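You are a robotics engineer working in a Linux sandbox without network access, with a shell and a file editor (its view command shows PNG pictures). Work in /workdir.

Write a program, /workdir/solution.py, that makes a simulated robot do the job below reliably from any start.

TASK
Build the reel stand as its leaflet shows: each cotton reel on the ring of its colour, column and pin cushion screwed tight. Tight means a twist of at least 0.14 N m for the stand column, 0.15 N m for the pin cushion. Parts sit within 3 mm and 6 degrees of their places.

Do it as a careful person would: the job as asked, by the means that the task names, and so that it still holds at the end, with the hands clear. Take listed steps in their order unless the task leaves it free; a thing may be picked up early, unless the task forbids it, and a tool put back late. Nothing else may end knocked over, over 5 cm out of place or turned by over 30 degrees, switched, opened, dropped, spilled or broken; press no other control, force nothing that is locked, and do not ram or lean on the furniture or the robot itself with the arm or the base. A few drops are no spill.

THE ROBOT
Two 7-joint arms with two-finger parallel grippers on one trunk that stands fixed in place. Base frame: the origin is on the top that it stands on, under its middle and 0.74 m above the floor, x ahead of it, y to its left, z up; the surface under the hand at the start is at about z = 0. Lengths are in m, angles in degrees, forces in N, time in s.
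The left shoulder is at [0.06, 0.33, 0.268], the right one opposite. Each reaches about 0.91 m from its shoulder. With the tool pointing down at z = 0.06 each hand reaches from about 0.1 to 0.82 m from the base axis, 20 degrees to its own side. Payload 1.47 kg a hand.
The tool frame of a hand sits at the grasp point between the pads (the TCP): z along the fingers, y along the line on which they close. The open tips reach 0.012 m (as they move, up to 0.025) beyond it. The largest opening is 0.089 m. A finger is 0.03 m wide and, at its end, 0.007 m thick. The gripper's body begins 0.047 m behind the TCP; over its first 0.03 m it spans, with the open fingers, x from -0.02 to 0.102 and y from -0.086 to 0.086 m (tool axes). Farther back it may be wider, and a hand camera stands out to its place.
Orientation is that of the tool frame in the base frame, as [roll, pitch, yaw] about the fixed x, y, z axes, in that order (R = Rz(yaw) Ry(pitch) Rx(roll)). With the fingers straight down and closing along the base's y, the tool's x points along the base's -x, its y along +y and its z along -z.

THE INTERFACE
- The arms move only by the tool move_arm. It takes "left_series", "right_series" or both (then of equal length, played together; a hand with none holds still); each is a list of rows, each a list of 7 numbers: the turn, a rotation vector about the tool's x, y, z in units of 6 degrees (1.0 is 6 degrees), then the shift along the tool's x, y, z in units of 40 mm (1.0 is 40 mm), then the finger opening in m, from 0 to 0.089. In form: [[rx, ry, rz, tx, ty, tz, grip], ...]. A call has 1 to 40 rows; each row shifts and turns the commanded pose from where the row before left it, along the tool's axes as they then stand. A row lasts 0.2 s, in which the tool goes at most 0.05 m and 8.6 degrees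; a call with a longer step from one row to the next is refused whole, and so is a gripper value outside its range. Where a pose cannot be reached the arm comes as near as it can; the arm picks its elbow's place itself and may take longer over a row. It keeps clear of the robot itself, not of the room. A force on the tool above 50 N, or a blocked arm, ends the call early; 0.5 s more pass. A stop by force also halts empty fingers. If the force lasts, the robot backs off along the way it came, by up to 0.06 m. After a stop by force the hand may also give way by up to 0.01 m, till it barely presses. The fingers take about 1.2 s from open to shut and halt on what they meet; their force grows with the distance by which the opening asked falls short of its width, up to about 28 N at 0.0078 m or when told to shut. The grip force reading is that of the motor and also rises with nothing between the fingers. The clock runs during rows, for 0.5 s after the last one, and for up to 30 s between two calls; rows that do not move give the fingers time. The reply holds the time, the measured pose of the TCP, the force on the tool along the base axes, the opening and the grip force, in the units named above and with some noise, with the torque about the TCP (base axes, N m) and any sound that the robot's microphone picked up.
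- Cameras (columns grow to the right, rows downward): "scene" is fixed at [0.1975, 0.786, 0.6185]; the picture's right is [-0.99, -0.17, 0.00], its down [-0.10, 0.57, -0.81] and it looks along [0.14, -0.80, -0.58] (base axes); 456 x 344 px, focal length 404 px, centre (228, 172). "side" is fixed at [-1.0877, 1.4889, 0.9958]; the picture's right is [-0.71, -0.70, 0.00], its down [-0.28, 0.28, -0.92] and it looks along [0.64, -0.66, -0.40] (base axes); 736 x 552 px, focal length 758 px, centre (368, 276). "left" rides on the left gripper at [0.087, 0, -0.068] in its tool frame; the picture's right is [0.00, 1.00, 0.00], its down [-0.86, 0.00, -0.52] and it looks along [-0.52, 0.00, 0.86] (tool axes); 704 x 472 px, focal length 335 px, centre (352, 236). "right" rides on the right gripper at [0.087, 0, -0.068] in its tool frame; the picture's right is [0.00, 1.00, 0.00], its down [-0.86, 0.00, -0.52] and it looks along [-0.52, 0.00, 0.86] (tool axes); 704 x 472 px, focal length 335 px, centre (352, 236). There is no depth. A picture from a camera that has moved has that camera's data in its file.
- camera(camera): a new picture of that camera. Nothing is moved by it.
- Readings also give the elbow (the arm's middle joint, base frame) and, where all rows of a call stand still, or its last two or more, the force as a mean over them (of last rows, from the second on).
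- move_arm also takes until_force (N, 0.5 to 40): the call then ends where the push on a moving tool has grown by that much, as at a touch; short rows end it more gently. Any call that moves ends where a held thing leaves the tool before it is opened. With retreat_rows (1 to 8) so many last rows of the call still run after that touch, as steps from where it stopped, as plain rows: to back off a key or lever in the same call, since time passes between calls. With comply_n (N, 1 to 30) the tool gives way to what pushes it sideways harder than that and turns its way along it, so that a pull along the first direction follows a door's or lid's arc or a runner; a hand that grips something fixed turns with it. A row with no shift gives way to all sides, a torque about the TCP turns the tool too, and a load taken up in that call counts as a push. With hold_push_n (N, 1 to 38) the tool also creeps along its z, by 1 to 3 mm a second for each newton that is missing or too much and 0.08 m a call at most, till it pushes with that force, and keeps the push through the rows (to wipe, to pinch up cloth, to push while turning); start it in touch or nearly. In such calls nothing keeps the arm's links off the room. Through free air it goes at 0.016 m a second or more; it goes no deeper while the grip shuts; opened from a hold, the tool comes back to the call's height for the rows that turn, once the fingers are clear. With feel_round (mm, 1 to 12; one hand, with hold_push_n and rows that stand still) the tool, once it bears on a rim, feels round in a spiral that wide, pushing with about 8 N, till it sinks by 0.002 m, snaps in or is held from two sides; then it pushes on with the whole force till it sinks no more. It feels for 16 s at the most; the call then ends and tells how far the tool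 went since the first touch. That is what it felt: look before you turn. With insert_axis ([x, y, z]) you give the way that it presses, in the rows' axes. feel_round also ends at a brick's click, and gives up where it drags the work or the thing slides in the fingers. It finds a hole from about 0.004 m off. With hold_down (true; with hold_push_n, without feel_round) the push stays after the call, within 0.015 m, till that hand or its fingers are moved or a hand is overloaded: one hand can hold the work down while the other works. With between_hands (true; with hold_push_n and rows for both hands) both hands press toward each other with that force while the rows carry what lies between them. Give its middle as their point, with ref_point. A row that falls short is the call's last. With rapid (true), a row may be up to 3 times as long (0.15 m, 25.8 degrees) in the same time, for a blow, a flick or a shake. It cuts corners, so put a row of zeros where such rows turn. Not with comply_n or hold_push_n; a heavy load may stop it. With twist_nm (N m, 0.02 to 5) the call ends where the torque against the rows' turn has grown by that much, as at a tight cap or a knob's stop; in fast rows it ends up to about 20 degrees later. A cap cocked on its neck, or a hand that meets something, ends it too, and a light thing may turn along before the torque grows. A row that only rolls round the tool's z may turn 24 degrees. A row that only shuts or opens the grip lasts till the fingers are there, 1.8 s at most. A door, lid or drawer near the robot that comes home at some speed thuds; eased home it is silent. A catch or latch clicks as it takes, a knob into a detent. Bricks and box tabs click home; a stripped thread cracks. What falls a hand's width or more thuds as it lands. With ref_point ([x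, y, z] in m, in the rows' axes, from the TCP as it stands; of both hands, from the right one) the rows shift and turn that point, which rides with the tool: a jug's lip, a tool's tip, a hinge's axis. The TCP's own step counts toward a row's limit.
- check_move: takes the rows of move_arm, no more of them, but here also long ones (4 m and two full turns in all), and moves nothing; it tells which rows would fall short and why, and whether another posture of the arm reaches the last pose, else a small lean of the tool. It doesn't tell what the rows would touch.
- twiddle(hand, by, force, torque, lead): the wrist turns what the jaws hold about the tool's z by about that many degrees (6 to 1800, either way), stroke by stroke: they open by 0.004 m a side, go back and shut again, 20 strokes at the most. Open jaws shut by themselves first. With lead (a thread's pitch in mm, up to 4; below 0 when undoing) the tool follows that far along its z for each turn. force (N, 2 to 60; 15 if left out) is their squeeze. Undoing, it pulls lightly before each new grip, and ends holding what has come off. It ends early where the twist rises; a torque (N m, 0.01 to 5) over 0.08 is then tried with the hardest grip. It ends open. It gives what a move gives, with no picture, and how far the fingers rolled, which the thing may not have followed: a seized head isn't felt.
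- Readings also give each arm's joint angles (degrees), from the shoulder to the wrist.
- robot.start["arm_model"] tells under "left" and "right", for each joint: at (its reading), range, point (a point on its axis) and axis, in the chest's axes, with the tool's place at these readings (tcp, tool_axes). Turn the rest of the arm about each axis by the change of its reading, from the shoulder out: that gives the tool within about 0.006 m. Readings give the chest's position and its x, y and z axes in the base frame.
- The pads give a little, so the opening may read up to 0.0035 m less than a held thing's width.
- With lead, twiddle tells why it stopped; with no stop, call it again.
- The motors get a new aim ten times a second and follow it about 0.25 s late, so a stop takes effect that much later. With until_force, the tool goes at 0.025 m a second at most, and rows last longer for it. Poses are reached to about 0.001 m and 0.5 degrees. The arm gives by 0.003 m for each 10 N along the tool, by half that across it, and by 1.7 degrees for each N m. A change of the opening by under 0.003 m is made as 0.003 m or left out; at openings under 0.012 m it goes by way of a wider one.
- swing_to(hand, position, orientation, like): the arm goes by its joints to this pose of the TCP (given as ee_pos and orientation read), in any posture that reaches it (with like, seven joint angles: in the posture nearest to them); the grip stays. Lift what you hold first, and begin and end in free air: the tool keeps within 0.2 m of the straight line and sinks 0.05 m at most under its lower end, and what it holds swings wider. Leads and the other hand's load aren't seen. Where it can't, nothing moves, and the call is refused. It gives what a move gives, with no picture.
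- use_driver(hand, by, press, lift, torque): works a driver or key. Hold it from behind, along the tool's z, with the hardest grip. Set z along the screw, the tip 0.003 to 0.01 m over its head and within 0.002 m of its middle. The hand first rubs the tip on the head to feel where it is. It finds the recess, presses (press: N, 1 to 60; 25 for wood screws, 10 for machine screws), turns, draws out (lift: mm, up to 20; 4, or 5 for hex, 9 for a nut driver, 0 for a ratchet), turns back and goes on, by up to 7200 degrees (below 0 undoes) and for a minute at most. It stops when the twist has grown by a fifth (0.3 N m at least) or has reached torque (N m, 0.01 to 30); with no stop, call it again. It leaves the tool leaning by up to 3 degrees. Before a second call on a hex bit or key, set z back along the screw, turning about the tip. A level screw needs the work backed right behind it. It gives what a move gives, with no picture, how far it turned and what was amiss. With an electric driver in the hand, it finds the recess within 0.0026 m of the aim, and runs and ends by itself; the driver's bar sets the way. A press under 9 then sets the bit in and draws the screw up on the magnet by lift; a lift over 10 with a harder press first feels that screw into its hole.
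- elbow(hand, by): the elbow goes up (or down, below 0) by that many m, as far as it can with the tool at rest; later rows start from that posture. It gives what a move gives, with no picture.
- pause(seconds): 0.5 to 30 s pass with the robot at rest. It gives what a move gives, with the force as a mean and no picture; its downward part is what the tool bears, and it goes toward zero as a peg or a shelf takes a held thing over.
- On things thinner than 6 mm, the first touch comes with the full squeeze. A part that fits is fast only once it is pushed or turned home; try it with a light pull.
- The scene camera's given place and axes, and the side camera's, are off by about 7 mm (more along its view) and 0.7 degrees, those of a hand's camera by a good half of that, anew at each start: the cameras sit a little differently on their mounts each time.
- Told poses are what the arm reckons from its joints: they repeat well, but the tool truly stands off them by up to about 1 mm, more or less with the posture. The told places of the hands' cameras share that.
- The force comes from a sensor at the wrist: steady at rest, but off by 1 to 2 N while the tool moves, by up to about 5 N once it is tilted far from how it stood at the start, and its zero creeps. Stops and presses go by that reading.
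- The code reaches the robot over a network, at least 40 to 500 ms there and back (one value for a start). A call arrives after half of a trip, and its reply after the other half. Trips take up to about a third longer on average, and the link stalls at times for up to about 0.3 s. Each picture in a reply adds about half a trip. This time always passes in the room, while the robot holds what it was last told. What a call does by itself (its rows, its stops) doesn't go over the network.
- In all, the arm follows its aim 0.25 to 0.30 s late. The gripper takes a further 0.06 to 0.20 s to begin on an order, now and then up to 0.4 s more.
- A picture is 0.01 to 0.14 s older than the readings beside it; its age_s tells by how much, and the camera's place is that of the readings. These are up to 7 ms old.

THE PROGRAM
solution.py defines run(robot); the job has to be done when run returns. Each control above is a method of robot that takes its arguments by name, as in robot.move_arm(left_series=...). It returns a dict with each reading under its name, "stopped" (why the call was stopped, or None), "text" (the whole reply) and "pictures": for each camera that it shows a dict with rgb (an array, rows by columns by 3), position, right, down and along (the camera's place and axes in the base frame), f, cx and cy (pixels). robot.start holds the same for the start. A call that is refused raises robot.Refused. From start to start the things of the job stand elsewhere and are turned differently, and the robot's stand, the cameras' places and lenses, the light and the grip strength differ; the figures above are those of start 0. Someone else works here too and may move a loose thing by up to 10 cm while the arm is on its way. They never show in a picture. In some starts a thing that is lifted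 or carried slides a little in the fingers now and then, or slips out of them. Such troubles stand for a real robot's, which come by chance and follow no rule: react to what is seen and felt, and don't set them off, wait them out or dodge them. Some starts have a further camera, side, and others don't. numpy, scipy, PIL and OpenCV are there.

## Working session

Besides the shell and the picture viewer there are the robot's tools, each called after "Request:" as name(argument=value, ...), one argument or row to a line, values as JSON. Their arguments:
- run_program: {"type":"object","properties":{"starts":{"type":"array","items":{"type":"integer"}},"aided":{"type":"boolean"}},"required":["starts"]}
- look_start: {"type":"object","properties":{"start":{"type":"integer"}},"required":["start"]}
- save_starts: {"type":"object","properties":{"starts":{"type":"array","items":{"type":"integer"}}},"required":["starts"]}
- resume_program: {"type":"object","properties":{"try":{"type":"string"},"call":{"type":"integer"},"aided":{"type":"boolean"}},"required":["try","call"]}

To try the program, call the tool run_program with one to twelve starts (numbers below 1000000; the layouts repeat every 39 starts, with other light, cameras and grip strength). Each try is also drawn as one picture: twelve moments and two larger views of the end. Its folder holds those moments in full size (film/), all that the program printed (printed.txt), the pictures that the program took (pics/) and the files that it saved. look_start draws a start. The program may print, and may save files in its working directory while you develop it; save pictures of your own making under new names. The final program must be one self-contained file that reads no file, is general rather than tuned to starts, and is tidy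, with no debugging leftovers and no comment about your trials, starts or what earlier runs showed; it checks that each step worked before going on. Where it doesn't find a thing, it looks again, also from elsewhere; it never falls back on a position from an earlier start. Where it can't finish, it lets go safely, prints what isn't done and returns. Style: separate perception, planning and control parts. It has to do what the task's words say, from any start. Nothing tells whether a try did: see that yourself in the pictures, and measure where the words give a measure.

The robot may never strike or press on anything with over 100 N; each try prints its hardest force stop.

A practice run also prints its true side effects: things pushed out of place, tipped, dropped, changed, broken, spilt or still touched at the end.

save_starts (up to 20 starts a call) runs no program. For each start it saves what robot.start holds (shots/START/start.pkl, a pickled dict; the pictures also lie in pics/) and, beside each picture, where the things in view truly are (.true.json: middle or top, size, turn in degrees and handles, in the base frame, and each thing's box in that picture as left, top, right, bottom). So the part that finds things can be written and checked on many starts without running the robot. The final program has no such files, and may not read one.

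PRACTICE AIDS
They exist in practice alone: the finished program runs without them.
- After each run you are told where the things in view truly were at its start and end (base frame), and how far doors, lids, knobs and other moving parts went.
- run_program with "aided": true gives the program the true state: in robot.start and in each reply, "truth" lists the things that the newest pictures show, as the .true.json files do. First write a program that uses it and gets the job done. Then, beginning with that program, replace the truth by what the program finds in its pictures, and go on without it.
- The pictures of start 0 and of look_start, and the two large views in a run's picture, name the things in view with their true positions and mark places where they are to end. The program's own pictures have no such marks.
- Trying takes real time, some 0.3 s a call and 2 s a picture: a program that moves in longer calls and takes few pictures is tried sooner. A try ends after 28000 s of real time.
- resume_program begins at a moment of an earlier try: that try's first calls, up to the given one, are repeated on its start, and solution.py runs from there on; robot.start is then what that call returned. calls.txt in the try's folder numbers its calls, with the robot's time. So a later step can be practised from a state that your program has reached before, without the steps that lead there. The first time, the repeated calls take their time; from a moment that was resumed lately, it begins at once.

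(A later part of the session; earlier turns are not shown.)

```bash
cd /workdir && cat src/c3_parts.py src/d_kin.py
```

```text
# =============================================================================
# Perception: finding the small parts, on the table, on the stand and in the hand
# =============================================================================

REST_TILTS = {"column": (90, 0), "pin": (90, 0), "reel": (0, 90, 60), "thimble": (0, 90, 130, 180),
              "dish": (0, 180), "cushion": (0, 70, 165)}
# The materials by which a part is first spotted, each with the height and the size of its patch.
TELLTALES = {"column": [("dark", 0.020, 0.014)], "pin": [("wood", 0.009, 0.005), ("wood", 0.039, 0.005)],
             "reel": [("thread", 0.025, 0.010), ("wood", 0.048, 0.011), ("wood", 0.020, 0.011)],
             "thimble": [("grey", 0.016, 0.006)], "dish": [("wood", 0.015, 0.024)], "cushion": [("red", 0.034, 0.016)]}


class Looks:
    """For each angle between a part's axis and the eye: points that show it, points just beside it, and its edges."""

    STEP, INSIDE, BESIDE, EDGES = 5, 64, 24, 64

    def __init__(self, kind):
        part = Part(kind, pose(), COLOURS[0])
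        self.shape = part.shape
        towards = [np.array([np.sin(a), 0, np.cos(a)]) for a in np.radians(np.arange(0, 181, self.STEP))]
        self.points, self.segments = map(np.array, zip(*map(self._surface, towards)))
        self.weights = np.repeat([1 / self.INSIDE, -0.6 / self.BESIDE], [self.INSIDE, self.BESIDE])
        outlines = [turned_edges(part, self.shape.middle + 0.2 * toward, MM) for toward in towards]
        counts = np.array([len(edges.points) for edges in outlines])
        outlines = [edges[np.linspace(0, count - 1, self.EDGES).astype(int)] for edges, count in zip(outlines, counts)]
        self.edge_points = np.array([edges.points - self.shape.middle for edges in outlines])
        self.edge_tangents = np.array([edges.tangents for edges in outlines])
        self.edge_lengths = counts / counts.mean()

    def _surface(self, toward):
        shape = self.shape
        spread = (np.arange(1000)[:, None] * [0.7548777, 0.5698403]) % 1 * 2 - 1
        half = np.array([shape.radius, shape.radius * abs(toward[2]) + shape.height / 2 * toward[0]]) + 6 * MM
        probe = (spread * half) @ [EY, np.cross(toward, EY)] + shape.bound * toward
        nearest, least = probe.copy(), np.full(len(probe), np.inf)
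        for _ in range(24):
            distance = shape.distance(probe + shape.middle)
            nearer = (distance < least) & (least > 0.3 * MM)
            nearest[nearer], least[nearer] = probe[nearer], distance[nearer]
            probe = probe - np.maximum(distance, 0.3 * MM)[:, None] * toward
        chosen = nearest[np.concatenate([np.resize(np.flatnonzero(least <= 0.3 * MM), self.INSIDE),
                                         np.resize(np.flatnonzero((least > 2 * MM) & (least < 6 * MM)), self.BESIDE)])]
        section = np.column_stack([np.hypot(chosen[:, 0], chosen[:, 1]), chosen[:, 2] + shape.middle[2]])
        return chosen, np.argmin([rod_distance(section, corner, corner + run, 0)
                                  for corner, run in zip(shape.outline, shape.runs)], 0)

    def facing(self, eye, middles, axes):
        """For parts with these middles and axes: which of the looks the eye sees, and in what axes."""
        toward = unit(eye - middles)
        cosine = (toward * axes).sum(1)
        side = unit(toward - cosine[:, None] * axes + 1e-9)
        angles = np.round(np.degrees(np.arccos(np.clip(cosine, -1, 1))) / self.STEP).astype(int)
        return angles, np.stack([side, np.cross(axes, side), axes], 1)


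LOOKS = {kind: Looks(kind) for kind in FITTINGS}


def match_terms(evidence, part, middles, axes):
    """For each place of the part: how well the materials agree, how well the edges, and in how many views."""
    looks = LOOKS[part.kind]
    materials = np.array([MATERIALS.index(name) for name in part.materials])[looks.segments]
    colour, coloured, edge, edged = np.zeros((4, len(middles)))
    for view in evidence.showing(middles.mean(0), part.shape.bound + np.ptp(middles, axis=0).max() / 2):
        angles, frames = looks.facing(view.eye, middles, axes)
        shown, chances = evidence.read(view, middles[:, None] + looks.points[angles] @ frames, materials[angles])
        colour += chances @ looks.weights
        coloured += shown @ np.maximum(looks.weights, 0)
        shown, clearness = evidence.read_edges(view, middles[:, None] + looks.edge_points[angles] @ frames,
                                               looks.edge_tangents[angles] @ frames)
        edge += shown.mean(1) * 0.25 + (clearness - 0.25 * shown).mean(1) * looks.edge_lengths[angles]
        edged += shown.mean(1)
    return colour / (coloured + 0.2), edge / (edged + 0.2), coloured


def match_part(evidence, part, middles, axes):
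    colour, edge, _ = match_terms(evidence, part, middles, axes)
    return (colour + edge) / 2


def judge(views, part, others):
    """How well the views bear out the part where it is thought to be, from 0 to 1."""
    return float(match_part(LayeredEvidence(views, others), part, part.middle[None], part.axis[None])[0])


def thread_colour(views, reel, others):
    """The colour of a reel's thread, and its share of all the votes."""
    looks, evidence, votes = LOOKS["reel"], LayeredEvidence(views, others), np.full(len(COLOURS), 1e-6)
    for view in views:
        (angle,), (frame,) = looks.facing(view.eye, reel.middle[None], reel.axis[None])
        thread = (np.array(reel.shape.materials)[looks.segments[angle]] == "thread") & (looks.weights > 0)
        points = reel.middle + looks.points[angle, thread] @ frame
        votes += [evidence.read(view, points, MATERIALS.index(colour))[1].sum() for colour in COLOURS]
    return COLOURS[votes.argmax()], votes.max() / (votes.sum() + 2)


def recolour(views, scene, reel):
    """If the reel is clearly of another colour than was thought, swap the two names. True if so."""
    colour, share = thread_colour(views, reel, scene.things(but=[reel]))
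    twin = next(other for other in scene.all("reel") if other.colour == colour)
    if twin is reel or twin.fitted or share < 0.6:
        return False
    reel.colour, twin.colour = twin.colour, reel.colour
    return True


def resting(shape, scene, figures):
    """Middles and axes of a shape that lies on the floor; figures are x, y, azimuth and tilt."""
    azimuth, tilt = np.radians(figures[:, 2:].T)
    axes = np.column_stack([np.sin(tilt) * np.cos(azimuth), np.sin(tilt) * np.sin(azimuth), np.cos(tilt)])
    across = np.column_stack([-np.sin(azimuth), np.cos(azimuth), 0 * tilt])
    rims = (shape.rings(8) - shape.middle) @ np.stack([np.cross(across, axes), across, axes], 1)
    rims[..., :2] += figures[:, None, :2]
    return np.column_stack([figures[:, :2], (scene.floor(rims) - rims[..., 2]).max(1)]), axes


def centred(shape, middle, axis):
    return pose(middle - shape.middle[2] * axis, axes_along(axis))


def rest_pose(shape, scene, spot, azimuth, tilt):
    (middle,), (axis,) = resting(shape, scene, np.array([[*spot[:2], azimuth, tilt]], float))
    return centred(shape, middle, axis)


def rest_near(evidence, scene, part, spot, tilt, reach):
    """The best way for the part to rest near the spot at about that tilt, and its match."""
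    starts = [(*spot[:2], azimuth, tilt) for azimuth in range(0, 360, 45 if tilt % 180 else 120)]
    best, score = climb(lambda figures: match_part(evidence, part, *resting(part.shape, scene, figures)),
                        starts, [reach, reach, 22, 6 if tilt % 180 or part.kind == "dish" else 0], rounds=7)
    return rest_pose(part.shape, scene, best[:2], *best[2:]), score


def hovering(scene, part):
    """How far the part's lowest point is above the floor."""
    rims = carry(part.pose, part.shape.rings(24))
    return float((rims[:, 2] - scene.floor(rims)).min())


def polished(views, part, guess, others, spread=(3, 3, 3, 8, 8, 0)):
    """A copy of the part with its outline fitted from a guess, and how well the views bear it out."""
    trial = replace(part, pose=guess)
    trial.pose = fit_outline(views, trial, turned_edges, spread, (5, 3, 2, 2), others).pose
    return trial, judge(views, trial, others)


def clashes(part, others):
    """Whether the part would take up the room of another thing."""
    core = np.array([part.at(share * part.shape.height) for share in (0.25, 0.5, 0.75)])
    return any(other.distance(core).min() < 0 or (isinstance(other, Part) and other.kind == part.kind
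               and np.linalg.norm(other.middle - part.middle) < 1.4 * part.shape.radius) for other in others)


def find_part(views, scene, part, area=TABLE_AREA, hints=()):
    """The pose in which a loose part best explains the views, and how well, from 0 to 1."""
    others, size = scene.things(but=[part]), TELLTALES[part.kind][0][2]
    evidence = Evidence(views, [thing for thing in others if thing is not scene.foot or part.kind == "column"]
                        + (scene.frame() if part.kind == "pin" else []))

    def spots():
        yield from hints
        for material, height, width in TELLTALES[part.kind]:
            yield from evidence.peaks(part.colour if material == "thread" else material, height, width, area, 5, scene)

    guesses, tried = [], []
    for spot in spots():
        if all(np.linalg.norm((spot - earlier)[:2]) > size for earlier in tried):
            guesses += [rest_near(evidence, scene, part, spot, tilt, 0.6 * size + 2 * MM) for tilt in REST_TILTS[part.kind]]
            tried.append(spot)
        if max(score for _, score in guesses) > 0.55:
            break
    guesses = [guess for guess, _ in sorted(guesses, key=lambda each: -each[1])[:4]]
    guesses += [part.pose] * (len(hints) > 0)
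    if part.kind == "column" and guesses:
        guesses.append(pose(carry(guesses[0], COLUMN_BODY * UP), axes_along(-guesses[0][:3, 2])))
    results = [(part.pose, 0.0)]
    for guess in guesses:
        trial, score = polished(views, part, guess, others)
        in_the_open = match_terms(evidence, trial, trial.middle[None], trial.axis[None])[2] > 0.3
        if in_the_open and not clashes(trial, others):
            results.append((trial.pose, score * (1 if hints else scene.likelihood(trial.middle))
                            - 0.02 * max(0, abs(hovering(scene, trial)) / MM - 2.5)))
    return max(results, key=lambda result: result[1])


def find_on_mates(views, scene, part):
    """The same for a part that sits on or over its seat, or for a pin in the block."""
    fitting, others = FITTINGS[part.kind], scene.things(but=[part])
    guesses = [scene.seat(part, raised) for raised in np.arange(0, fitting.entry + MM, 5 * MM)]
    if part.kind == "pin":
        leans = [pose()] + [pose(-MM * side, axes_along(UP + 0.11 * side)) for side in spokes(1, 1)]
        guesses += [place @ lean for place in scene.pin_places() for lean in leans
                    if all(pin.distance(carry(place, 0.01 * UP)) > 0 for pin in others if pin in scene.all("pin"))]
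    trials = sorted((replace(part, pose=guess) for guess in guesses), key=lambda trial: -judge(views, trial, others))[:2]
    trial, score = max((polished(views, part, trial.pose, others,
                                 (1, 1, 0.3, 2, 2, 0) if scene.stored(trial) else (0.4, 0.4, 3, 1, 1, 0))
                        for trial in trials), key=lambda result: result[1])
    return trial.pose, score


def find_in_hand(view, part, hold):
    """How a held part lies in the tool frame now, and how well the view bears that out.

    One view tells little along its line of sight, so a slide or swivel is believed only if it explains it clearly better."""
    pinch = pose([0, 0, fingertip_reach(view.opening) - 10 * MM])
    place, pads = inverse(pinch) @ hold, Box(view.tool @ pinch, np.zeros(3))
    down = -UP @ view.tool[:3, :3]
    firm, loose = [0.6, 0.4, 0.2, 0.5, 0.7, 0.5], [1.2 + 3 * abs(down[0]), 0.4, 1.2 + 3 * abs(down[2]), 0.7, 3, 0.7]
    results = []
    for spread, slide, swivel in [(firm, 0, 0)] + [(loose, *start) for start in grid([0, 5, 11], [0, -7, 7, -18, 18])]:
        fit = fit_outline([view], pads, lambda _, eye: placed_edges(part, place, eye), spread, (5, 3, 2, 2),
                          start=[slide * down[0], 0, slide * down[2], 0, swivel, 0])
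        trial = replace(part, pose=fit.pose @ place)
        match = judge([view], trial, ())
        merit = 0.6 * match + 0.4 * fit.support + (0.05 if spread is firm else -0.03 * fit.strain)
        results.append((inverse(view.tool) @ trial.pose, match, merit))
    return max(results, key=lambda result: result[2])[:2]


def find_on_rim(view, part, hold, height):
    """The same for a held part whose underside bears on something of a known height, which settles the line of sight."""
    place = view.tool @ hold
    low, pivot, results = place[:3, 3], carry(place, max(part.shape.height, 0.05) * UP), []
    for way in (low - view.eye, place[:3, 2]):
        guess = low + way * (height - low[2]) / way[2]
        trial = replace(part, pose=pose(guess, axes_along(pivot - guess, view.tool[:3, 0])))
        fit = fit_outline([view], trial, turned_edges, [1.5, 1, 0.05, 0.7, 1.5, 0], (6, 4, 3, 2, 2))
        match = judge([view], replace(part, pose=fit.pose), ())
        results.append((inverse(view.tool) @ fit.pose, match, 0.6 * match + 0.4 * fit.support))
    return max(results, key=lambda result: result[2])[:2]


def straightened(scene, part):
    """The part's pose, without the small tilt that cannot be there if it stands on a level floor."""
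    level = np.ptp(scene.floor(carry(part.pose, 0.5 * part.shape.radius * spokes(1, 1)))) < MM
    stands = level and part.tilt < (3 if part.kind == "dish" else 8) and hovering(scene, part) < 3 * MM
    return centred(part.shape, part.middle, UP) if stands and not scene.stored(part) else part.pose


def judge_foot(views, scene):
    return fit_outline(views, scene.foot, foot_edges, [1, 1, 1, 0.5, 0.5, 1], (3, 2), scene.stand()[1:]).support
# =============================================================================
# Planning: kinematics
# =============================================================================

class Kinematics:
    """One arm's joints, worked out for many postures at once."""

    def __init__(self, model, chest):
        self.zero = np.radians(model["at"])
        self.limits = np.radians(model["range"])
        self.points = carry(chest, model["point"])
        self.axes = unit(model["axis"]) @ chest[:3, :3].T
        tool_axes = Rotation.from_matrix(np.transpose(model["tool_axes"])).as_matrix()
        self.tool = chest @ pose(model["tcp"], tool_axes)
        self.shoulder = self.points[1]
        self.cross = np.array([np.cross(np.eye(3), axis) for axis in self.axes])
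        self.link_of, self.link_spheres = self._skin()

    def _skin(self):
        p, a = self.points, self.axes
        wrist_end = p[6] - 0.09 * self.tool[:3, 2]
        forearm = p[4] + ((p[3] - p[4]) @ a[4]) * a[4]
        pieces = [(0, spheres([p[1] - 0.035 * a[1], p[1] + 0.035 * a[1]], 0.058)),
                  (1, spheres(np.linspace(p[1], p[2], 5)[1:], 0.065)),
                  (2, spheres([p[3] - 0.045 * a[3], p[3] + 0.045 * a[3]], 0.06)),
                  (3, spheres(np.linspace(forearm, p[4], 6)[:-1], 0.055)),
                  (4, spheres([p[4] - 0.04 * a[5], p[4] + 0.04 * a[5]], 0.052)),
                  (5, spheres([wrist_end, (wrist_end + p[6]) / 2], 0.048))]
        return (np.concatenate([[link] * len(s) for link, s in pieces]),
                np.vstack([s for _, s in pieces]))

    def links(self, joints):
        """Each link's displacement from the model's posture: (postures, 7, 4, 4)."""
        change = (np.atleast_2d(joints) - self.zero)[..., None, None]
        spin = np.eye(3) + np.sin(change) * self.cross + (1 - np.cos(change)) * (self.cross @ self.cross)
        moves = np.zeros(spin.shape[:2] + (4, 4))
        moves[..., :3, :3], moves[..., 3, 3] = spin, 1
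        moves[..., :3, 3] = self.points - np.einsum("njab,jb->nja", spin, self.points)
        for j in range(1, 7):
            moves[:, j] = moves[:, j - 1] @ moves[:, j]
        return moves

    def tools(self, joints):
        return self.links(joints)[:, 6] @ self.tool

    def body(self, joints):
        """Spheres that cover the arm: (postures, spheres, 4)."""
        moves = self.links(joints)[:, self.link_of]
        centres = np.einsum("nsab,sb->nsa", moves[..., :3, :3], self.link_spheres[:, :3]) + moves[..., :3, 3]
        radii = np.broadcast_to(self.link_spheres[:, 3:], centres.shape[:2] + (1,))
        return np.concatenate([centres, radii], -1)

    def _jacobian(self, joints):
        moves = self.links(joints)
        tools = moves[:, 6] @ self.tool
        axes = np.einsum("njab,jb->nja", moves[..., :3, :3], self.axes)
        points = np.einsum("njab,jb->nja", moves[..., :3, :3], self.points) + moves[..., :3, 3]
        linear = np.cross(axes, tools[:, None, :3, 3] - points)
        return tools, np.concatenate([linear, 0.3 * axes], -1).transpose(0, 2, 1)

    def solve(self, targets, seeds, rounds=40, margin=np.radians(6)):
        """Postures near the seeds that reach the targets, and which of them do."""
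        joints = np.array(seeds, float)
        low, high = self.limits[:, 0] + margin, self.limits[:, 1] - margin
        for _ in range(rounds + 1):
            joints = np.clip(joints, low, high)
            tools, jacobian = self._jacobian(joints)
            spin = Rotation.from_matrix(targets[..., :3, :3] @ tools[:, :3, :3].transpose(0, 2, 1))
            error = np.hstack([targets[..., :3, 3] - tools[:, :3, 3], 0.3 * spin.as_rotvec()])
            miss = np.linalg.norm(error, axis=1)
            if miss.max() < 2e-4:
                break
            pull = np.einsum("nij,ni->nj", jacobian, error)
            pinned = ((joints <= low) & (pull < 0)) | ((joints >= high) & (pull > 0))
            jacobian = jacobian * ~pinned[:, None]
            damped = jacobian @ jacobian.transpose(0, 2, 1) + 4e-4 * np.eye(6)
            step = np.einsum("nij,ni->nj", jacobian, np.linalg.solve(damped, error[..., None])[..., 0])
            joints += step / np.maximum(1, np.abs(step).max(1, keepdims=True) / 0.35)
        return np.clip(joints, low, high), miss < 1e-3

    def seeds(self, target):
        """Elbow-up first guesses for a tool pose."""
        wrist = target[:3, 3] - 0.25 * target[:3, 2] - self.shoulder
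        swivel = np.arctan2(wrist[1], wrist[0]) * np.sign(self.axes[0, 2])
        return np.array([[swivel - 0.8 * lean, bend, lean, 2.1, 0, 1.2, roll]
                         for lean, bend in ((0, 0.0), (0.9, 0.2), (-0.9, 0.2)) for roll in (-2.1, 0.0, 2.1)])

    def awkwardness(self, joints):
        """Low for postures with the elbow up and the wrist not flipped, far from joint limits and singularities."""
        joints = np.atleast_2d(joints)
        room = np.minimum(joints - self.limits[:, 0], self.limits[:, 1] - joints)
        _, jacobian = self._jacobian(joints)
        weakest = np.linalg.svd(jacobian, compute_uv=False)[:, -1]
        return ((np.clip(0.45 - room, 0, None) / 0.3) ** 2).sum(1) + 0.15 * (joints[:, 2] ** 2 + joints[:, 4] ** 2) \
            + (np.clip(0.12 - weakest, 0, None) / 0.05) ** 2 + 10 * ((abs(joints[:, 4]) > 0.9) & (joints[:, 5] < 0.26))
```

```bash
cd /workdir && cat src/e1_plan.py src/f_arm.py
```

```text
# =============================================================================
# Planning: free space, postures and ways
# =============================================================================

ARMS_APART = 0.037  # the robot does not let its arms come nearer to each other


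def post_distance(points, x, y, radius, top):
    over = np.stack([np.hypot(points[..., 0] - x, points[..., 1] - y) - radius, points[..., 2] - top], -1)
    return np.linalg.norm(np.maximum(over, 0), axis=-1) + np.minimum(over.max(-1), 0)


def mast_distance(points):
    return np.minimum.reduce([
        post_distance(points, -0.01, 0, 0.049, 0.05), post_distance(points, -0.01, 0, 0.036, 0.09),
        box_distance(points - [-0.03, 0, 0.095], np.array([0.092, 0.03, 0.013])),
        rod_distance(points, [-0.005, 0, 0.1], [-0.18, 0, 0.83], 0.02)])


def pedestal_distance(points, shoulder):
    return np.minimum.reduce([post_distance(points, shoulder[0], shoulder[1], 0.065, 0.012),
                              post_distance(points, shoulder[0], shoulder[1], 0.052, shoulder[2] + 0.05)])


def placed(poses, balls):
    """Spheres of a frame at each of its poses: (poses, spheres, 4)."""
    centres = np.einsum("nab,sb->nsa", poses[:, :3, :3], balls[:, :3]) + poses[:, None, :3, 3]
    return np.concatenate([centres, np.broadcast_to(balls[:, 3:], centres.shape[:2] + (1,))], -1)


def sphere_gap(balls, others):
    gaps = np.linalg.norm(balls[:, :, None, :3] - others[:, :3], axis=-1) - balls[:, :, None, 3] - others[:, 3]
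    return gaps.min((1, 2))


class Space:
    """Tells how far a hand, its load and its arm stay from everything else."""

    def __init__(self, scene, arms):
        self.scene, self.arms = scene, arms

    def room_gap(self, balls, ignore=(), floor=True):
        centres, radii = balls[..., :3], balls[..., 3]
        gap = (centres[..., 2] - radii).min(1) + (0 if floor else 1)
        low, high = centres.min((0, 1)), centres.max((0, 1))
        for thing in self.scene.things(but=ignore) + ([self.scene.board] if floor and self.scene.board else []):
            if isinstance(thing, Part):
                apart = np.linalg.norm(thing.middle - np.clip(thing.middle, low, high))
                if apart > thing.shape.bound + radii.max() + 0.04:
                    continue
            gap = np.minimum(gap, (thing.distance(centres) - radii).min(1))
        return gap

    def stand_gap(self, balls):
        centres = balls[..., :3]
        nearest = np.minimum.reduce([mast_distance(centres)] + [
            pedestal_distance(centres, arm.kinematics.shoulder) for arm in self.arms.values()])
        return (nearest - balls[..., 3]).min(1)

    def robot_hulls(self, arm):
        """Convex bodies round what the arm's camera may see of the robot, but for its own hand."""
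        other = self.other(arm)
        hulls = [np.vstack([each.kinematics.shoulder * [1, 1, k] + 0.068 * spokes(1, 0.5) for k in (0, 1.2)])
                 for each in self.arms.values()]
        hulls += [np.vstack([[-0.01, 0, z] + 0.052 * spokes(1, 0.5) for z in (0, 0.1)]),
                  grid([-0.125, 0.065], [-0.032, 0.032], [0.08, 0.11]),
                  carry(other.pose, grid([-0.06, 0.115], [-0.06, 0.06], [-0.2, -0.047])),
                  carry(other.pose, grid([-0.02, 0.02], [-0.08, 0.08], [-0.05, 0.025]))]
        return hulls

    def other(self, arm):
        return next(each for each in self.arms.values() if each is not arm)

    def hand_gap(self, tools, opening, ignore=(), floor=True):
        """Clearance of the hand at each tool pose; without floor, the fingers may come close to that."""
        tools = np.asarray(tools).reshape(-1, 4, 4)
        fingers, palm = placed(tools, finger_spheres(opening)), placed(tools, PALM + [0, 0, 0, 2 * MM])
        return np.minimum.reduce([self.room_gap(fingers, ignore, floor), self.room_gap(palm, ignore),
                                  self.stand_gap(np.hstack([fingers, palm])) - 8 * MM])

    def arm_gap(self, arm, joints):
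        """Clearance of the arm from the room, and of arm and hand from the robot, its other arm waiting."""
        body, links = arm.kinematics.body(joints), arm.kinematics.link_of
        palm = placed(arm.kinematics.tools(joints), PALM)
        fingers = placed(arm.kinematics.tools(joints), finger_spheres(WIDE_OPEN)[::4])
        other = self.other(arm)
        other_hand = np.vstack([PALM, finger_spheres(WIDE_OPEN)[::4]])
        others = np.vstack([other.kinematics.body(other.waiting)[0],
                            placed(other.kinematics.tools(other.waiting), other_hand)[0]])
        folded = np.linalg.norm(palm[:, :, None, :3] - body[:, None, links <= 1, :3], axis=-1) \
            - palm[:, :, None, 3] - body[:, None, links <= 1, 3]
        return np.minimum.reduce([
            self.room_gap(body[:, links >= 2]), self.stand_gap(body[:, links >= 4]),
            (mast_distance(body[..., :3]) - body[..., 3]).min(1),
            sphere_gap(np.hstack([body, palm]), others) - ARMS_APART, folded.min((1, 2)),
            (pedestal_distance(fingers[..., :3], other.kinematics.shoulder) - fingers[..., 3]).min(1) - ARMS_APART])

    def postures(self, arm, tools, start=None):
        """The best chain of postures through the tool poses, with its cost; None if there is none."""
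        kinematics = arm.kinematics
        joints = kinematics.seeds(tools[0]) if start is None else start[None]
        cost, chain = np.zeros(len(joints)), []
        for tool in tools:
            before, (joints, reached) = joints, kinematics.solve(tool, joints)
            if chain:
                reached &= np.abs(joints - before).max(1) < 1.6
            gap = self.arm_gap(arm, joints)
            reached &= gap > 8 * MM
            if not reached.any():
                return None
            chain = [link[reached] for link in chain + [joints]]
            joints = chain[-1]
            cramped = (np.maximum(0, 0.04 - gap[reached]) / 0.025) ** 2
            cost = np.maximum(cost[reached], kinematics.awkwardness(joints) + cramped)
        cost = cost + 0.04 * np.abs(chain[0] - arm.joints).max(1)
        best = cost.argmin()
        return [link[best] for link in chain], float(cost[best])

    def sweep_gap(self, arm, start, end):
        """Least clearance on a swing, less the margin that the uncertain middle of a swing needs."""
        span = np.abs(end - start).max()
        share = np.linspace(0, 1, int(span / 0.06) + 3)
        joints = start + share[:, None] * (end - start)
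        tools = arm.kinematics.tools(joints)
        balls = np.vstack([finger_spheres(arm.opening), PALM] + ([arm.load_spheres()] if arm.load else []))
        balls = placed(tools, balls)
        gaps = np.array([self.room_gap(balls, [arm.load]), self.stand_gap(balls), self.arm_gap(arm, joints) + 15 * MM])
        margin = np.minimum(25 * MM, 0.06 * span * np.minimum(share, 1 - share))
        cramped_start = np.minimum(0, gaps[:, :1] - 6 * MM) * np.clip(2 - 2.5 * share, 0, 1)
        return float((gaps - margin - cramped_start).min())

    def legs(self, arm, start, end):
        """The postures that cut a swing into legs on which the tool keeps near a straight line, as the robot demands."""
        points = arm.kinematics.tools(np.linspace(start, end, 33))[:, :3, 3]
        strays = np.linalg.norm(points - np.linspace(points[0], points[-1], 33), axis=1).max()
        if strays < 0.17 and points[:, 2].min() > min(points[0, 2], points[-1, 2]) - 0.04:
            return [end]
        return self.legs(arm, start, (start + end) / 2) + self.legs(arm, (start + end) / 2, end)

    def _raised(self, arm, joints):
        """Free postures above the given one, with the tool turned the same."""
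        kinematics = arm.kinematics
        tool = kinematics.tools(joints)[0]
        offsets = [0.05 * UP, 0.12 * UP, 0.22 * UP] + [rise * UP + out * side for side in (EX, EY, -EX, -EY)
                                                       for rise, out in ((0.04, 0.05), (0.14, 0.11))]
        targets = np.array([shifted(tool, offset) for offset in offsets])
        raised, reached = kinematics.solve(targets, np.tile(joints, (len(targets), 1)))
        return list(raised[reached & (self.arm_gap(arm, raised) > 0) & (self.hand_gap(targets, arm.opening, [arm.load]) > 0)])

    def way(self, arm, goal, barred=()):
        """Postures to swing through to the goal, the goal included; None if no free way is found.

        A load is kept low. barred lists pairs of postures between which the arm will not swing."""
        def free_legs(first, second):
            legs = self.legs(arm, first, second)
            refused = any(np.abs(np.subtract(pair, [first, legs[0]])).max() < 0.05 for pair in barred)
            return legs if not refused and self.sweep_gap(arm, first, second) > 0 else []

        start = arm.joints
        if len(free_legs(start, goal)) == 1:
            return [goal]
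        nodes = [start, goal] + self._raised(arm, start) + self._raised(arm, goal) + list(arm.trail)
        for share in (0.5, 0.33, 0.67):
            middle = start + share * (goal - start)
            for bend, elbow, wrist in ((-0.2, 2.0, 1.4), (-0.5, 2.1, 1.6)):
                nodes.append(np.array([middle[0], bend, middle[2] / 2, elbow, middle[4] / 2, wrist, middle[6]]))
        length, checked = np.abs(np.array(nodes)[:, None] - np.array(nodes)).max(-1) + 0.6, {}
        if arm.load:
            length += 4 * arm.kinematics.tools(nodes)[:, 2, 3]
        while True:
            distances, parents = dijkstra(length, indices=0, return_predecessors=True)
            if not np.isfinite(distances[1]):
                return None
            path = [1]
            while path[0] != 0:
                path.insert(0, parents[path[0]])
            swings = list(zip(path, path[1:]))
            first, second = next((swing for swing in swings if swing not in checked), (0, 0))
            if first == second:
                return [posture for swing in swings for posture in checked[swing]]
            legs = checked[first, second] = free_legs(nodes[first], nodes[second])
            length[first, second] += 5 * (len(legs) - 1) if legs else np.inf
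# =============================================================================
# Control: one arm
# =============================================================================

class Setback(Exception):
    """A step did not work out; it may be tried again."""


class Refusal(Setback):
    """The robot did not take an order."""


class Arm:
    """Moves one arm, and keeps its readings, its commanded pose and what it holds."""

    def __init__(self, robot, name):
        self.robot, self.name = robot, name
        chest = pose(robot.start["chest position"], np.transpose(robot.start["chest axes"]))
        self.kinematics = Kinematics(robot.start["arm_model"][name], chest)
        self.camera = Camera()
        self.grip = WIDE_OPEN
        self.load, self.grasp = None, None
        self._read(robot.start)
        self.aim = self.pose
        self.waiting = self.joints
        self.trail = deque(maxlen=12)

    def _read(self, reply):
        def value(key):
            return np.array(reply[f"{self.name}_{key}"], float)

        self.reply, self.stopped = reply, reply["stopped"]
        self.pose = pose(value("ee_pos"), Rotation.from_euler("xyz", value("orientation"), degrees=True).as_matrix())
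        self.joints = np.radians(value("joint angles"))
        self.opening = float(value("opening"))

    def _order(self, control, **arguments):
        try:
            self._read(control(**arguments))
        except self.robot.Refused as refusal:
            raise Refusal(f"the robot refused an order ({refusal})") from refusal

    @property
    def holding(self):
        """Whether the fingers are as far apart as the load is wide."""
        return bool(self.load) and abs(self.opening - self.grasp.width) < 4.5 * MM

    @property
    def parked(self):
        return np.abs(self.joints - self.waiting).max() < 0.1

    def load_spheres(self):
        return spheres(carry(self.grasp.hold, self.load.shape.rings(8)), 3 * MM)

    def _rows(self, target, step, swivel):
        distance, angle = separation(self.aim, target)
        count = int(np.ceil(max(distance / step, angle / swivel, 1e-6)))
        stations = [between(self.aim, target, k / count) for k in range(count + 1)]
        for before, after in zip(stations, stations[1:]):
            change = inverse(before) @ after
            rotvec = Rotation.from_matrix(change[:3, :3]).as_rotvec(degrees=True)
            yield [*(rotvec / 6), *(change[:3, 3] / 0.04), self.grip], after

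    def move(self, target=None, step=0.02, swivel=6.0, rest=0, **options):
        """Go straight to the target, if any, then rest for some rows. False if the move was stopped."""
        rows = [] if target is None else list(self._rows(target, step, swivel))
        rows += [([0.0] * 6 + [self.grip], rows[-1][1] if rows else self.aim)] * rest
        for first in range(0, len(rows), 40):
            batch = rows[first:first + 40]
            series = [[float(value) for value in row] for row, _ in batch]
            self._order(self.robot.move_arm, **{f"{self.name}_series": series}, **options)
            self.aim = self.pose if self.stopped or "hold_push_n" in options else batch[-1][1]
            if self.stopped:
                return False
        return True

    def glide(self, target, **options):
        """A straight move through free air that has to arrive; an offset left by an earlier push is made good."""
        for allowed in (1.3 * MM, 4 * MM):
            if not self.move(target, **options):
                raise Setback(f"a move ended early ({self.stopped})")
            distance, angle = separation(self.pose, target)
            if distance < allowed and angle < allowed / MM:
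                return
            self.aim = self.pose
        raise Setback("a move fell short")

        if opening != self.grip:
            self.grip = float(np.clip(opening, 0, WIDE_OPEN))
            self.move(rest=1)

    def swing(self, target, joints):
        start, orientation = self.joints, Rotation.from_matrix(target[:3, :3]).as_euler("xyz", degrees=True)
        self._order(self.robot.swing_to, hand=self.name, position=target[:3, 3].tolist(),
                    orientation=orientation.tolist(), like=np.degrees(joints).tolist())
        self.trail.append(start)
        self.aim = self.pose if self.stopped else target
        if self.stopped:
            raise Setback(f"a swing ended early ({self.stopped})")

    def twiddle(self, degrees, pitch, torque, squeeze):
        """Turn what is between the fingers, which end open: how far they rolled, and whether the twist stopped them."""
        self._order(self.robot.twiddle, hand=self.name, by=degrees, force=squeeze, torque=torque,
                    lead=float(np.copysign(pitch / MM, degrees)))
        self.aim, self.grip = self.pose, self.opening
        return abs(self.reply.get("fingers rolled", 0.0)), "torque asked" in (self.stopped or "")

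    def pause(self, seconds=0.5):
        self._order(self.robot.pause, seconds=seconds)

    def picture(self):
        return self.robot.camera(camera=self.name)["pictures"][self.name]
```

```bash
cd /workdir && cat src/e2_grasp.py
```

```text
# =============================================================================
# Planning: where to look from, how to hold a part and where to put it
# =============================================================================

POINTING_DOWN = np.diag([-1.0, 1.0, -1.0])
CAMERA_SLANT = angle_between(CAMERA_MOUNT[:3, 2], UP)
HOVER = 0.06
DEPTHS = (0.014, 0.009, 0.005, 0.002)
# The heights on each kind's axis that the pads take when it is turned over, and its width there.
WAISTS = {"column": ((0.066, 0.054, 0.078), 0.029), "pin": ((0.055, 0.062), 0.008), "reel": ((0.028, 0.020), 0.0296),
          "thimble": ((0.011,), 0.0185), "dish": ((0.010, 0.015), 0.080), "cushion": ((0.039,), 0.050)}
# Further such heights, good enough to carry a part as it lies.
OTHER_HEIGHTS = {"column": (0.040, 0.025), "pin": (0.036, 0.017, 0.008), "reel": (0.012,)}
# As WAISTS for a grasp from its upper end, with how far behind the fingertips that place may lie, best first.
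SHOULDERS = {"column": (0.083, 0.029, (0.019, 0.012)), "pin": (0.064, 0.008, (0.012, 0.008)),
             "reel": (0.038, 0.0296, (0.013, 0.008)), "thimble": (0.014, 0.018, (0.008, 0.005)),
             "dish": (0.012, 0.080, (0.007, 0.004)), "cushion": (0.039, 0.050, (0.013, 0.009))}


def viewpoint(target, distance, azimuth, elevation, raised=0.0):
    """The tool pose from which the hand's camera sees the target, that many degrees above its picture's middle."""
    toward_eye = heading(azimuth) * np.cos(np.radians(elevation)) + UP * np.sin(np.radians(elevation))
    rotation = turn(UP, azimuth - 180) @ turn(EY, elevation - 90 + CAMERA_SLANT + raised) @ POINTING_DOWN
    return pose(target + distance * toward_eye - rotation @ CAMERA_MOUNT[:3, 3], rotation)


@dataclass(eq=False)
class Grasp:
    """How a part lies in the tool frame, its width there, and what counts against holding it so."""
    hold: np.ndarray
    width: float
    cost: float = 0.0
    slack: float = 0.014

    @property
    def opening(self):
        return min(self.width + self.slack, WIDE_OPEN)

    @property
    def lean(self):
        return angle_between(self.hold[:3, 2], -UP)

    def tools(self, place, rolls):
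        """Tool poses round the axis of the part at a place; at roll 0 and 180 the fingers close along a level line."""
        frame = pose(place[:3, 3], axes_along(place[:3, 2], UP))
        return np.array([frame @ pose(rotation=turn(UP, roll)) @ inverse(self.hold) for roll in rolls])

    def closed(self, part, tool):
        """The grasp once the fingers have centred and squared the part."""
        middle, axis = carry(inverse(tool), part.middle), part.axis @ tool[:3, :3]
        rotation = axes_along(axis * (EY if abs(axis[1]) > 0.71 else [1, 0, 1]), self.hold[:3, 0])
        return replace(self, hold=pose(middle * [1, 0, 1] - rotation @ part.shape.middle, rotation))

    def aligned(self, tool, place):
        """The tool pose, turned least from the given one, with which the part is at the place."""
        rotation = Rotation.align_vectors([place[:3, 2]], [tool[:3, :3] @ self.hold[:3, 2]])[0].as_matrix() @ tool[:3, :3]
        return pose(place[:3, 3] - rotation @ self.hold[:3, 3], rotation)


def grasp_at(width, height, depth, lean=0.0, forward=0.0, cost=0.0):
    """A grasp with the part's upper end toward the palm, or leaning from there toward the camera."""
    rotation = turn(EY, -lean) @ POINTING_DOWN
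    pinch = np.array([forward, 0, fingertip_reach(width) - depth])
    return Grasp(pose(pinch - height * rotation[:, 2], rotation), width, cost)


def with_narrow_openings(grasps):
    return sorted(grasps + [replace(grasp, slack=0.007, cost=grasp.cost + 1) for grasp in grasps],
                  key=lambda grasp: grasp.cost)


def top_grasps(part):
    """Grasps of a standing part; what need not be screwed may be held aslant, to keep the wrist off the other arm."""
    height, width, depths = SHOULDERS[part.kind]
    leans = (0,) if FITTINGS[part.kind].thread else (0, 12, -12, 25, -25)
    return with_narrow_openings([grasp_at(width, height, depth, lean, cost=0.5 * rank + abs(lean) / 30 + bool(lean))
                                 for rank, depth in enumerate(depths) for lean in leans])


def leaning_grasps(part, tilt, other_heights=()):
    """Grasps with which the part can be brought to the given tilt."""
    heights, width = WAISTS[part.kind]
    halfway = (part.tilt + tilt) / 2
    forwards = MM * np.array([0, -3, 3, -6, 6, -9, 9] if part.kind == "thimble" else [0, -9, 9])
    grasps = [grasp_at(width, height, depth, side * (halfway + off), forward,
                       abs(off) / 40 + 0.3 * rank + (0.014 - depth) / 0.008 + abs(forward) / 0.012)
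              for rank, height in enumerate(heights + other_heights) for side in (1, -1)
              for off in (0, -8, 8, -15, 15, -30, 30, 45) for depth in DEPTHS for forward in forwards
              if max(abs(halfway + off - part.tilt), abs(halfway + off - tilt)) < 68]
    return with_narrow_openings([grasp for grasp in grasps if (
        part.shape.distance(carry(inverse(grasp.hold), PALM[:, :3])) - PALM[:, 3]).min() > 3 * MM])


def carrying_grasps(part, tilt):
    """Grasps with which a part is moved as it lies: along its side, else by its ends or askew, for the fingers to square."""
    shape, grasps = part.shape, leaning_grasps(part, tilt, OTHER_HEIGHTS.get(part.kind, ()))
    skews = {"pin": [90], "reel": [90, 70, 110, 20, 160], "thimble": [90, 70, 110, 20, 160, 55, 125, 30, 150]}
    for skew, side, depth, forward in grid(skews.get(part.kind, []), [1, -1], DEPTHS, MM * np.array([0, -5, 5, -10, 10])):
        axis = side * heading(skew)
        width = shape.height if 45 < skew < 135 else WAISTS[part.kind][1]
        span = np.abs(axis[:2]) @ [2 * shape.radius, shape.height]
        hold = pose([forward, 0, fingertip_reach(width) - depth] - shape.height / 2 * axis, axes_along(axis, -UP))
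        grasps.append(Grasp(hold, width, 1.5 + 1.5 * (skew != 90) + (0.014 - depth) / 0.008 + abs(forward) / 0.012,
                            span - width + 0.009))
    return sorted(grasps, key=lambda grasp: grasp.cost)


def next_tilt(part):
    """The tilt at which a part is set down next; one move turns it by little more than a right angle."""
    return 0 if part.tilt < 108 else 70 if part.kind == "cushion" else 90


def look_height(part):
    """How far over its seat a held part leaves the camera a view of its mate."""
    return FITTINGS[part.kind].entry + (0.09 if part.kind == "dish" else 0.025)


@dataclass(eq=False)
class Reach:
    """A tool pose at a part, the pose from which it is approached, and the posture there."""
    tool: np.ndarray
    above: np.ndarray
    joints: np.ndarray
    cost: float


@dataclass(eq=False)
class Plan:
    """Which arm takes a part and how; tilt is that at which it is set down, or None if it goes onto the stand."""
    arm: object
    grasp: Grasp
    reach: Reach
    cost: float
    tilt: float = None


class Planner:
    """Chooses grasps and tool poses that are free and within an arm's reach."""

    def __init__(self, space):
        self.space, self.scene = space, space.scene
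        self.latest, self.failed, self.carried = [], [], []

    def note_outcome(self, worked):
        """After a setback, the latest approach and those like it count as worse."""
        self.failed += [] if worked else self.latest
        self.latest = []

    def viewpoints(self, arm, target, distance, elevations, unlike=(), ignore=()):
        """Free tool poses that show the target, with their postures; the nearest first, unlike given azimuths."""
        around, awkward = target + 0.01 * spokes(1, 1), []
        others = [thing for thing in self.scene.things(but=ignore) if thing.distance(around).min() > 0]
        azimuths = [azimuth for azimuth in range(0, 360, 30)
                    if all(abs((azimuth - other + 180) % 360 - 180) > 55 for other in unlike)]
        for farther, lower in ((0, 0), (0.05, 0), (0.11, 0), (0.08, 15), (0.18, 10)):
            options = []
            for azimuth, rank in grid(azimuths, range(len(elevations))):
                tool = viewpoint(target, distance + farther, azimuth, elevations[rank] - lower, 4)
                if self.space.hand_gap(tool, arm.opening)[0] > 0.018:
                    eye = carry(tool, CAMERA_MOUNT[:3, 3])
                    hidden = np.any([thing.hides(eye, around) for thing in others], 0).mean()
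                    options.append((4 * hidden + 0.7 * rank + separation(arm.pose, tool)[1] / 120, azimuth, tool))
            for cost, azimuth, tool in sorted(options, key=lambda option: option[0]):
                found = cost < 4 and self.space.postures(arm, [tool])
                if found and found[1] < 1:
                    yield tool, found[0][0], azimuth
                elif found and found[1] < 4:
                    awkward.append((tool, found[0][0], azimuth))
        yield from awkward

    def over_floor(self, tools, grasp):
        tips = placed(tools, np.vstack([finger_spheres(grasp.width), finger_spheres(grasp.opening)]))
        return (tips[..., 2] - tips[..., 3] - self.scene.floor(tips[..., :3], tips[..., 3:] + 1.5 * MM)).min(1)

    def free_tools(self, part, grasp, tools, away, ignore=()):
        """Those tool poses that leave the hand room at the part and on its way out: (cost, tool, tool above)."""
        ignore = [part, *ignore]
        tools = tools[(tools[:, 2, 2] < -0.35) & (self.over_floor(tools, grasp) > 0.8 * MM)]
        gaps = np.full(len(tools), 1.0)
        for share, opening in ((0, grasp.opening), (0, grasp.width), (0.15, grasp.opening), (0.35, grasp.opening),
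                               (0.65, grasp.opening), (1, grasp.opening), (1, WIDE_OPEN)):
            if not len(tools):
                return []
            raised = [shifted(tool, share * away) for tool in tools]
            gaps = np.minimum(gaps, self.space.hand_gap(raised, opening, ignore, floor=False) - 4 * MM * (share == 1))
            tools, gaps = tools[gaps > 0.5 * MM], gaps[gaps > 0.5 * MM]
        if not len(tools):
            return []
        sight = spheres(np.linspace(CAMERA_MOUNT[:3, 3], carry(grasp.hold, part.shape.middle), 12)[:-3], 14 * MM)
        blocked = np.any([self.space.room_gap(placed(np.array([shifted(tool, rise * UP) for tool in tools]), sight),
                                              ignore, floor=False) < 0 for rise in (0.02, HOVER)], 0)
        return [(grasp.cost + (max(0, 0.01 - gap) / 0.005) ** 2 + 2 * hidden, tool, shifted(tool, away))
                for gap, hidden, tool in zip(gaps, blocked, tools)]

    def reach(self, arm, options, most=6):
        """The best of the options that the arm can reach; those like an earlier failure count as worse."""
        def price(option):
            cost, tool, _ = option
            offsets = [separation(tool, failed) for other, failed in self.failed if other is arm]
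            return cost + separation(arm.pose, tool)[1] / 500 \
                + sum(1.0 + 1.5 * (angle < 25) for distance, angle in offsets if distance < 0.04)

        reaches = []
        for cost, (_, tool, above) in sorted(zip(map(price, options), options), key=lambda each: each[0]):
            if reaches and min(each.cost for each in reaches) < cost + (0.3 if len(reaches) < most else 2.5):
                break
            found = self.space.postures(arm, [above, tool])
            if found:
                reaches.append(Reach(tool, above, found[0][0], cost + found[1]))
        return min(reaches, key=lambda each: each.cost, default=None)

    def picks(self, part, grasp):
        rolls = range(0, 360, 15) if part.tilt < 25 or part.tilt > 155 else (0, 180, -15, 15, 165, 195, -30, 30, 150, 210)
        options = self.free_tools(part, grasp, grasp.tools(part.pose, rolls), HOVER * UP)
        return [(cost + 4 * abs(tool[2, 1]), tool, above) for cost, tool, above in options]

    def to_seat(self, arm, part, grasp):
        seat, stand = self.scene.seat(part), self.scene.stand()
        top = max(other.at(other.shape.height)[2] for other in stand)
        away = max(look_height(part), top + 0.02 - seat[2, 3]) * seat[:3, 2]
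        mates = [other for other in stand if np.linalg.norm((other.pose - seat)[:2, 3]) < 0.02]
        tight = replace(grasp, slack=0.007)
        return self.reach(arm, self.free_tools(part, tight, grasp.tools(seat, range(0, 360, 15)), away, mates))

    def settings(self, part, grasp, place):
        """The ways to set a part down at a place. The thimble is so low that the fingers may touch the board first."""
        tools = grasp.tools(place, range(0, 360, 20) if place[2, 2] > 0.9 else (0, 180))
        lift = np.clip(MM - self.over_floor(tools, grasp).max(), 0, 8 * MM if part.kind == "thimble" else 0)
        tools[:, 2, 3] += lift
        return [(cost + lift / 0.004, tool, above)
                for cost, tool, above in self.free_tools(part, replace(grasp, slack=0.014), tools, HOVER * UP)]

    def to_floor(self, arm, part, grasp, places):
        return next(filter(None, (self.reach(arm, self.settings(part, grasp, place), most=3) for place in places)), None)

    def free_spots(self, part):
        """Level spots on the board; first those near the part that are roomy and well away from the robot."""
        half = BOARD_SIZE[:2] / 2 - 0.05
        spots = carry(self.scene.board.pose, grid(np.arange(-half[0], half[0], 0.015),
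                                                  np.arange(-half[1], half[1], 0.015), [BOARD_SIZE[2]]))
        room = np.min([thing.distance(spots + height * UP) - 0.2 * height
                       for thing in self.scene.things(but=[part]) for height in (0.012, 0.1)], 0)
        from_robot = self.space.stand_gap(spheres(spots + 0.09 * UP, 0)[:, None])
        cost = np.maximum(0, 0.08 - room) / 0.015 + np.maximum(0, 0.21 - from_robot) / 0.025 \
            + np.linalg.norm((spots - part.middle)[:, :2], axis=1) / 0.25
        chosen = []
        for index in np.argsort(cost):
            if room[index] > part.shape.radius + 0.008 and all(np.linalg.norm(spots[index] - spot) > 0.06 for spot in chosen):
                chosen.append(spots[index])
        return chosen[:4]

    def places(self, part, tilt):
        """Poses in which to set the part down; if it lies, first those from which it is easy to stand up."""
        if not tilt:
            return [pose(spot) for spot in self.free_spots(part)]
        (height, *_), width = WAISTS[part.kind]

        def trouble(place):
            tools = np.concatenate([grasp_at(width, height, -0.01, lean).tools(place, (0, 180)) for lean in (-45, 45)])
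            tools = tools[tools[:, 2, 2] < -0.4]
            gaps = self.space.hand_gap(tools, width + 0.014, [part], floor=False)
            found = [self.space.postures(arm, [tools[gaps.argmax()]]) for arm in self.space.arms.values()]
            return (max(0, 0.02 - gaps.max()) / 0.01) ** 2 + min(each[1] if each else 9 for each in found)

        if part.kind == "pin":
            ledges = sorted(self.ledges(part), key=lambda place: trouble(place) + separation(place, part.pose)[0] / 0.3)
            return list(islice((place for place in ledges[:12] if self.seating_from(part, place)), 4))
        return sorted((rest_pose(part.shape, self.scene, spot, azimuth, tilt) for spot in self.free_spots(part)[:3]
                       for azimuth in range(0, 360, 45)), key=trouble)[:10]

    def ledges(self, pin):
        """Free poses across the board's edge: a lying pin can be taken aslant only by an end that stands out."""
        scene = self.scene
        spots = carry(scene.board.pose, border(rectangle(*(BOARD_SIZE[:2] / 2 - 0.011), 0), 9))
        azimuths = np.repeat([-90, 0, 90, 180], 9) + bearing(scene.board.pose[:3, 0])
        places = [rest_pose(pin.shape, scene, spot, azimuth, 90) for spot, azimuth in zip(spots, azimuths)]
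        return [place for place in places if min(
            thing.distance(carry(place, grid([0], [0], [0, 0.036, 0.072]))).min() for thing in scene.things(but=[pin])) > 0.025]

    def seating_from(self, pin, place):
        """The plan by which the pin would get to its seat if it lay at the place."""
        actual, pin.pose = pin.pose, place
        plan = self._best_plan(pin, leaning_grasps(pin, 0), None)
        pin.pose = actual
        return plan

    def _best_plan(self, part, grasps, tilt, patience=30):
        best, places = None, None if tilt is None else self.places(part, tilt)

        @cache
        def picks(grasp):
            options = self.picks(part, grasp)
            return options if options and (tilt is None or any(self.settings(part, grasp, place) for place in places)) else []

        for arm in sorted(self.space.arms.values(), key=lambda arm: np.linalg.norm(arm.pose[:3, 3] - part.middle)):
            handicap, found, missed = 0.4 * arm.parked, 0, 0
            for grasp in grasps:
                if found == 4 or missed == patience or (best and best.cost < 2 * grasp.cost + handicap + 0.6):
                    break
                options = picks(grasp)
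                pick = self.reach(arm, options)
                place = pick and (self.to_seat(arm, part, grasp) if tilt is None else self.to_floor(arm, part, grasp, places))
                found, missed = found + bool(place), missed + bool(options and not pick)
                if place and (not best or pick.cost + place.cost + handicap < best.cost):
                    best = Plan(arm, grasp, pick, pick.cost + place.cost + handicap, tilt)
        return best or (self._best_plan(part, grasps, tilt, 200) if patience < min(200, len(grasps)) else None)

    def _turning_plan(self, part, tilt):
        """Of a lying part that is alike at both ends, the end that suits better becomes the upper one."""
        ways = [part.pose]
        if part.kind in ("pin", "reel") and abs(part.tilt - 90) < 18:
            ways.append(centred(part.shape, part.middle, -part.axis))
        plans = []
        for part.pose in ways:
            plans.append(self._best_plan(part, leaning_grasps(part, tilt or 0), tilt))
        plan, part.pose = min(zip(plans, ways), key=lambda each: each[0].cost if each[0] else np.inf)
        return plan

    def plan(self, part):
        """Onto the stand if the part can well be taken as it must be held there, else to a better place on the board."""
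        plan = self._best_plan(part, top_grasps(part), None) if part.tilt < 25 else None
        if not plan and part.kind == "pin":
            plan = self._turning_plan(part, None)
        if plan and plan.reach.cost < 5:
            return plan
        move = self.plan_move(part) if part.tilt > 25 or self.carried.count(part) < 2 else None
        if not move or (plan and plan.reach.cost < move.reach.cost + 1.5):
            return plan
        self.carried += [part] * (abs(move.tilt - part.tilt) < 25)
        return move

    def plan_move(self, part):
        """Turn the part toward upright; where that is too cramped, first take it to an open place as it lies."""
        turning = None if part.kind == "pin" else self._turning_plan(part, next_tilt(part))
        if part.tilt < 25 or (turning and (turning.cost < 6.5 or part in self.carried)):
            return turning
        tilt = 70 if part.kind == "cushion" else 90
        carrying = self._best_plan(part, carrying_grasps(part, tilt), tilt)
        return turning if not carrying or (turning and turning.cost < carrying.cost + 3.5) else carrying

    def foot_shift(self):
        """A short, free shift after which the foot lies flat and firm; None if it does so already."""
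        scene, foot = self.scene, self.scene.foot
        shifts = grid(*[np.arange(-0.046, 0.047, 0.002)] * 2, [0])
        shifts = shifts[np.linalg.norm(shifts, axis=1) < 0.0465]
        inside = scene.inside_board(foot.at(0) + shifts)
        firmness = np.where(inside < -foot.shape.radius - 4 * MM, 0.055, np.minimum(inside, 0.055))
        length = np.linalg.norm(shifts, axis=1)
        if firmness[length.argmin()] > 0.042:
            return None
        free = np.ones(len(shifts), bool)
        for thing in scene.things(but=scene.stand()):
            room = [np.linalg.norm((foot.at(0) + share * shifts)[:, None, :2] - thing.hull()[:, :2], axis=-1).min(1)
                    - foot.shape.radius for share in (0, 0.5, 1)]
            free &= np.min(room, 0) > np.minimum(8 * MM, room[0] - MM)
        best = np.argmax(np.where(free, firmness - 0.1 * length, -1))
        return shifts[best] if firmness[best] > firmness[length.argmin()] + 8 * MM else None

    def plan_tightening(self, part):
        """How to come down round a part that is on its thread already."""
        plans = [Plan(arm, grasp, reach, reach.cost) for arm in self.space.arms.values() for grasp in top_grasps(part)[:2]
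                 for reach in [self.to_seat(arm, part, grasp)] if reach]
        return min(plans, key=lambda plan: plan.cost, default=None)

    def plan_drag(self, shift):
        """The foot is drawn by its stud, with a finger behind it."""
        foot, grasp, plans = self.scene.foot, grasp_at(0.008, FOOT_TOP + 9 * MM, 5 * MM), []
        tools = grasp.tools(foot.pose, range(0, 360, 10))
        ignore = self.scene.stand()
        options = [(cost + 2 * (1 - abs(tool[:3, 1] @ unit(shift))), tool, above)
                   for cost, tool, above in self.free_tools(foot, grasp, tools, HOVER * UP, ignore)
                   if self.space.hand_gap(shifted(tool, shift), grasp.opening, ignore, floor=False)[0] > 3 * MM]
        for arm in self.space.arms.values():
            reach = self.reach(arm, options)
            if reach:
                plans.append(Plan(arm, grasp, reach, reach.cost))
        return min(plans, key=lambda plan: plan.cost, default=None)
```

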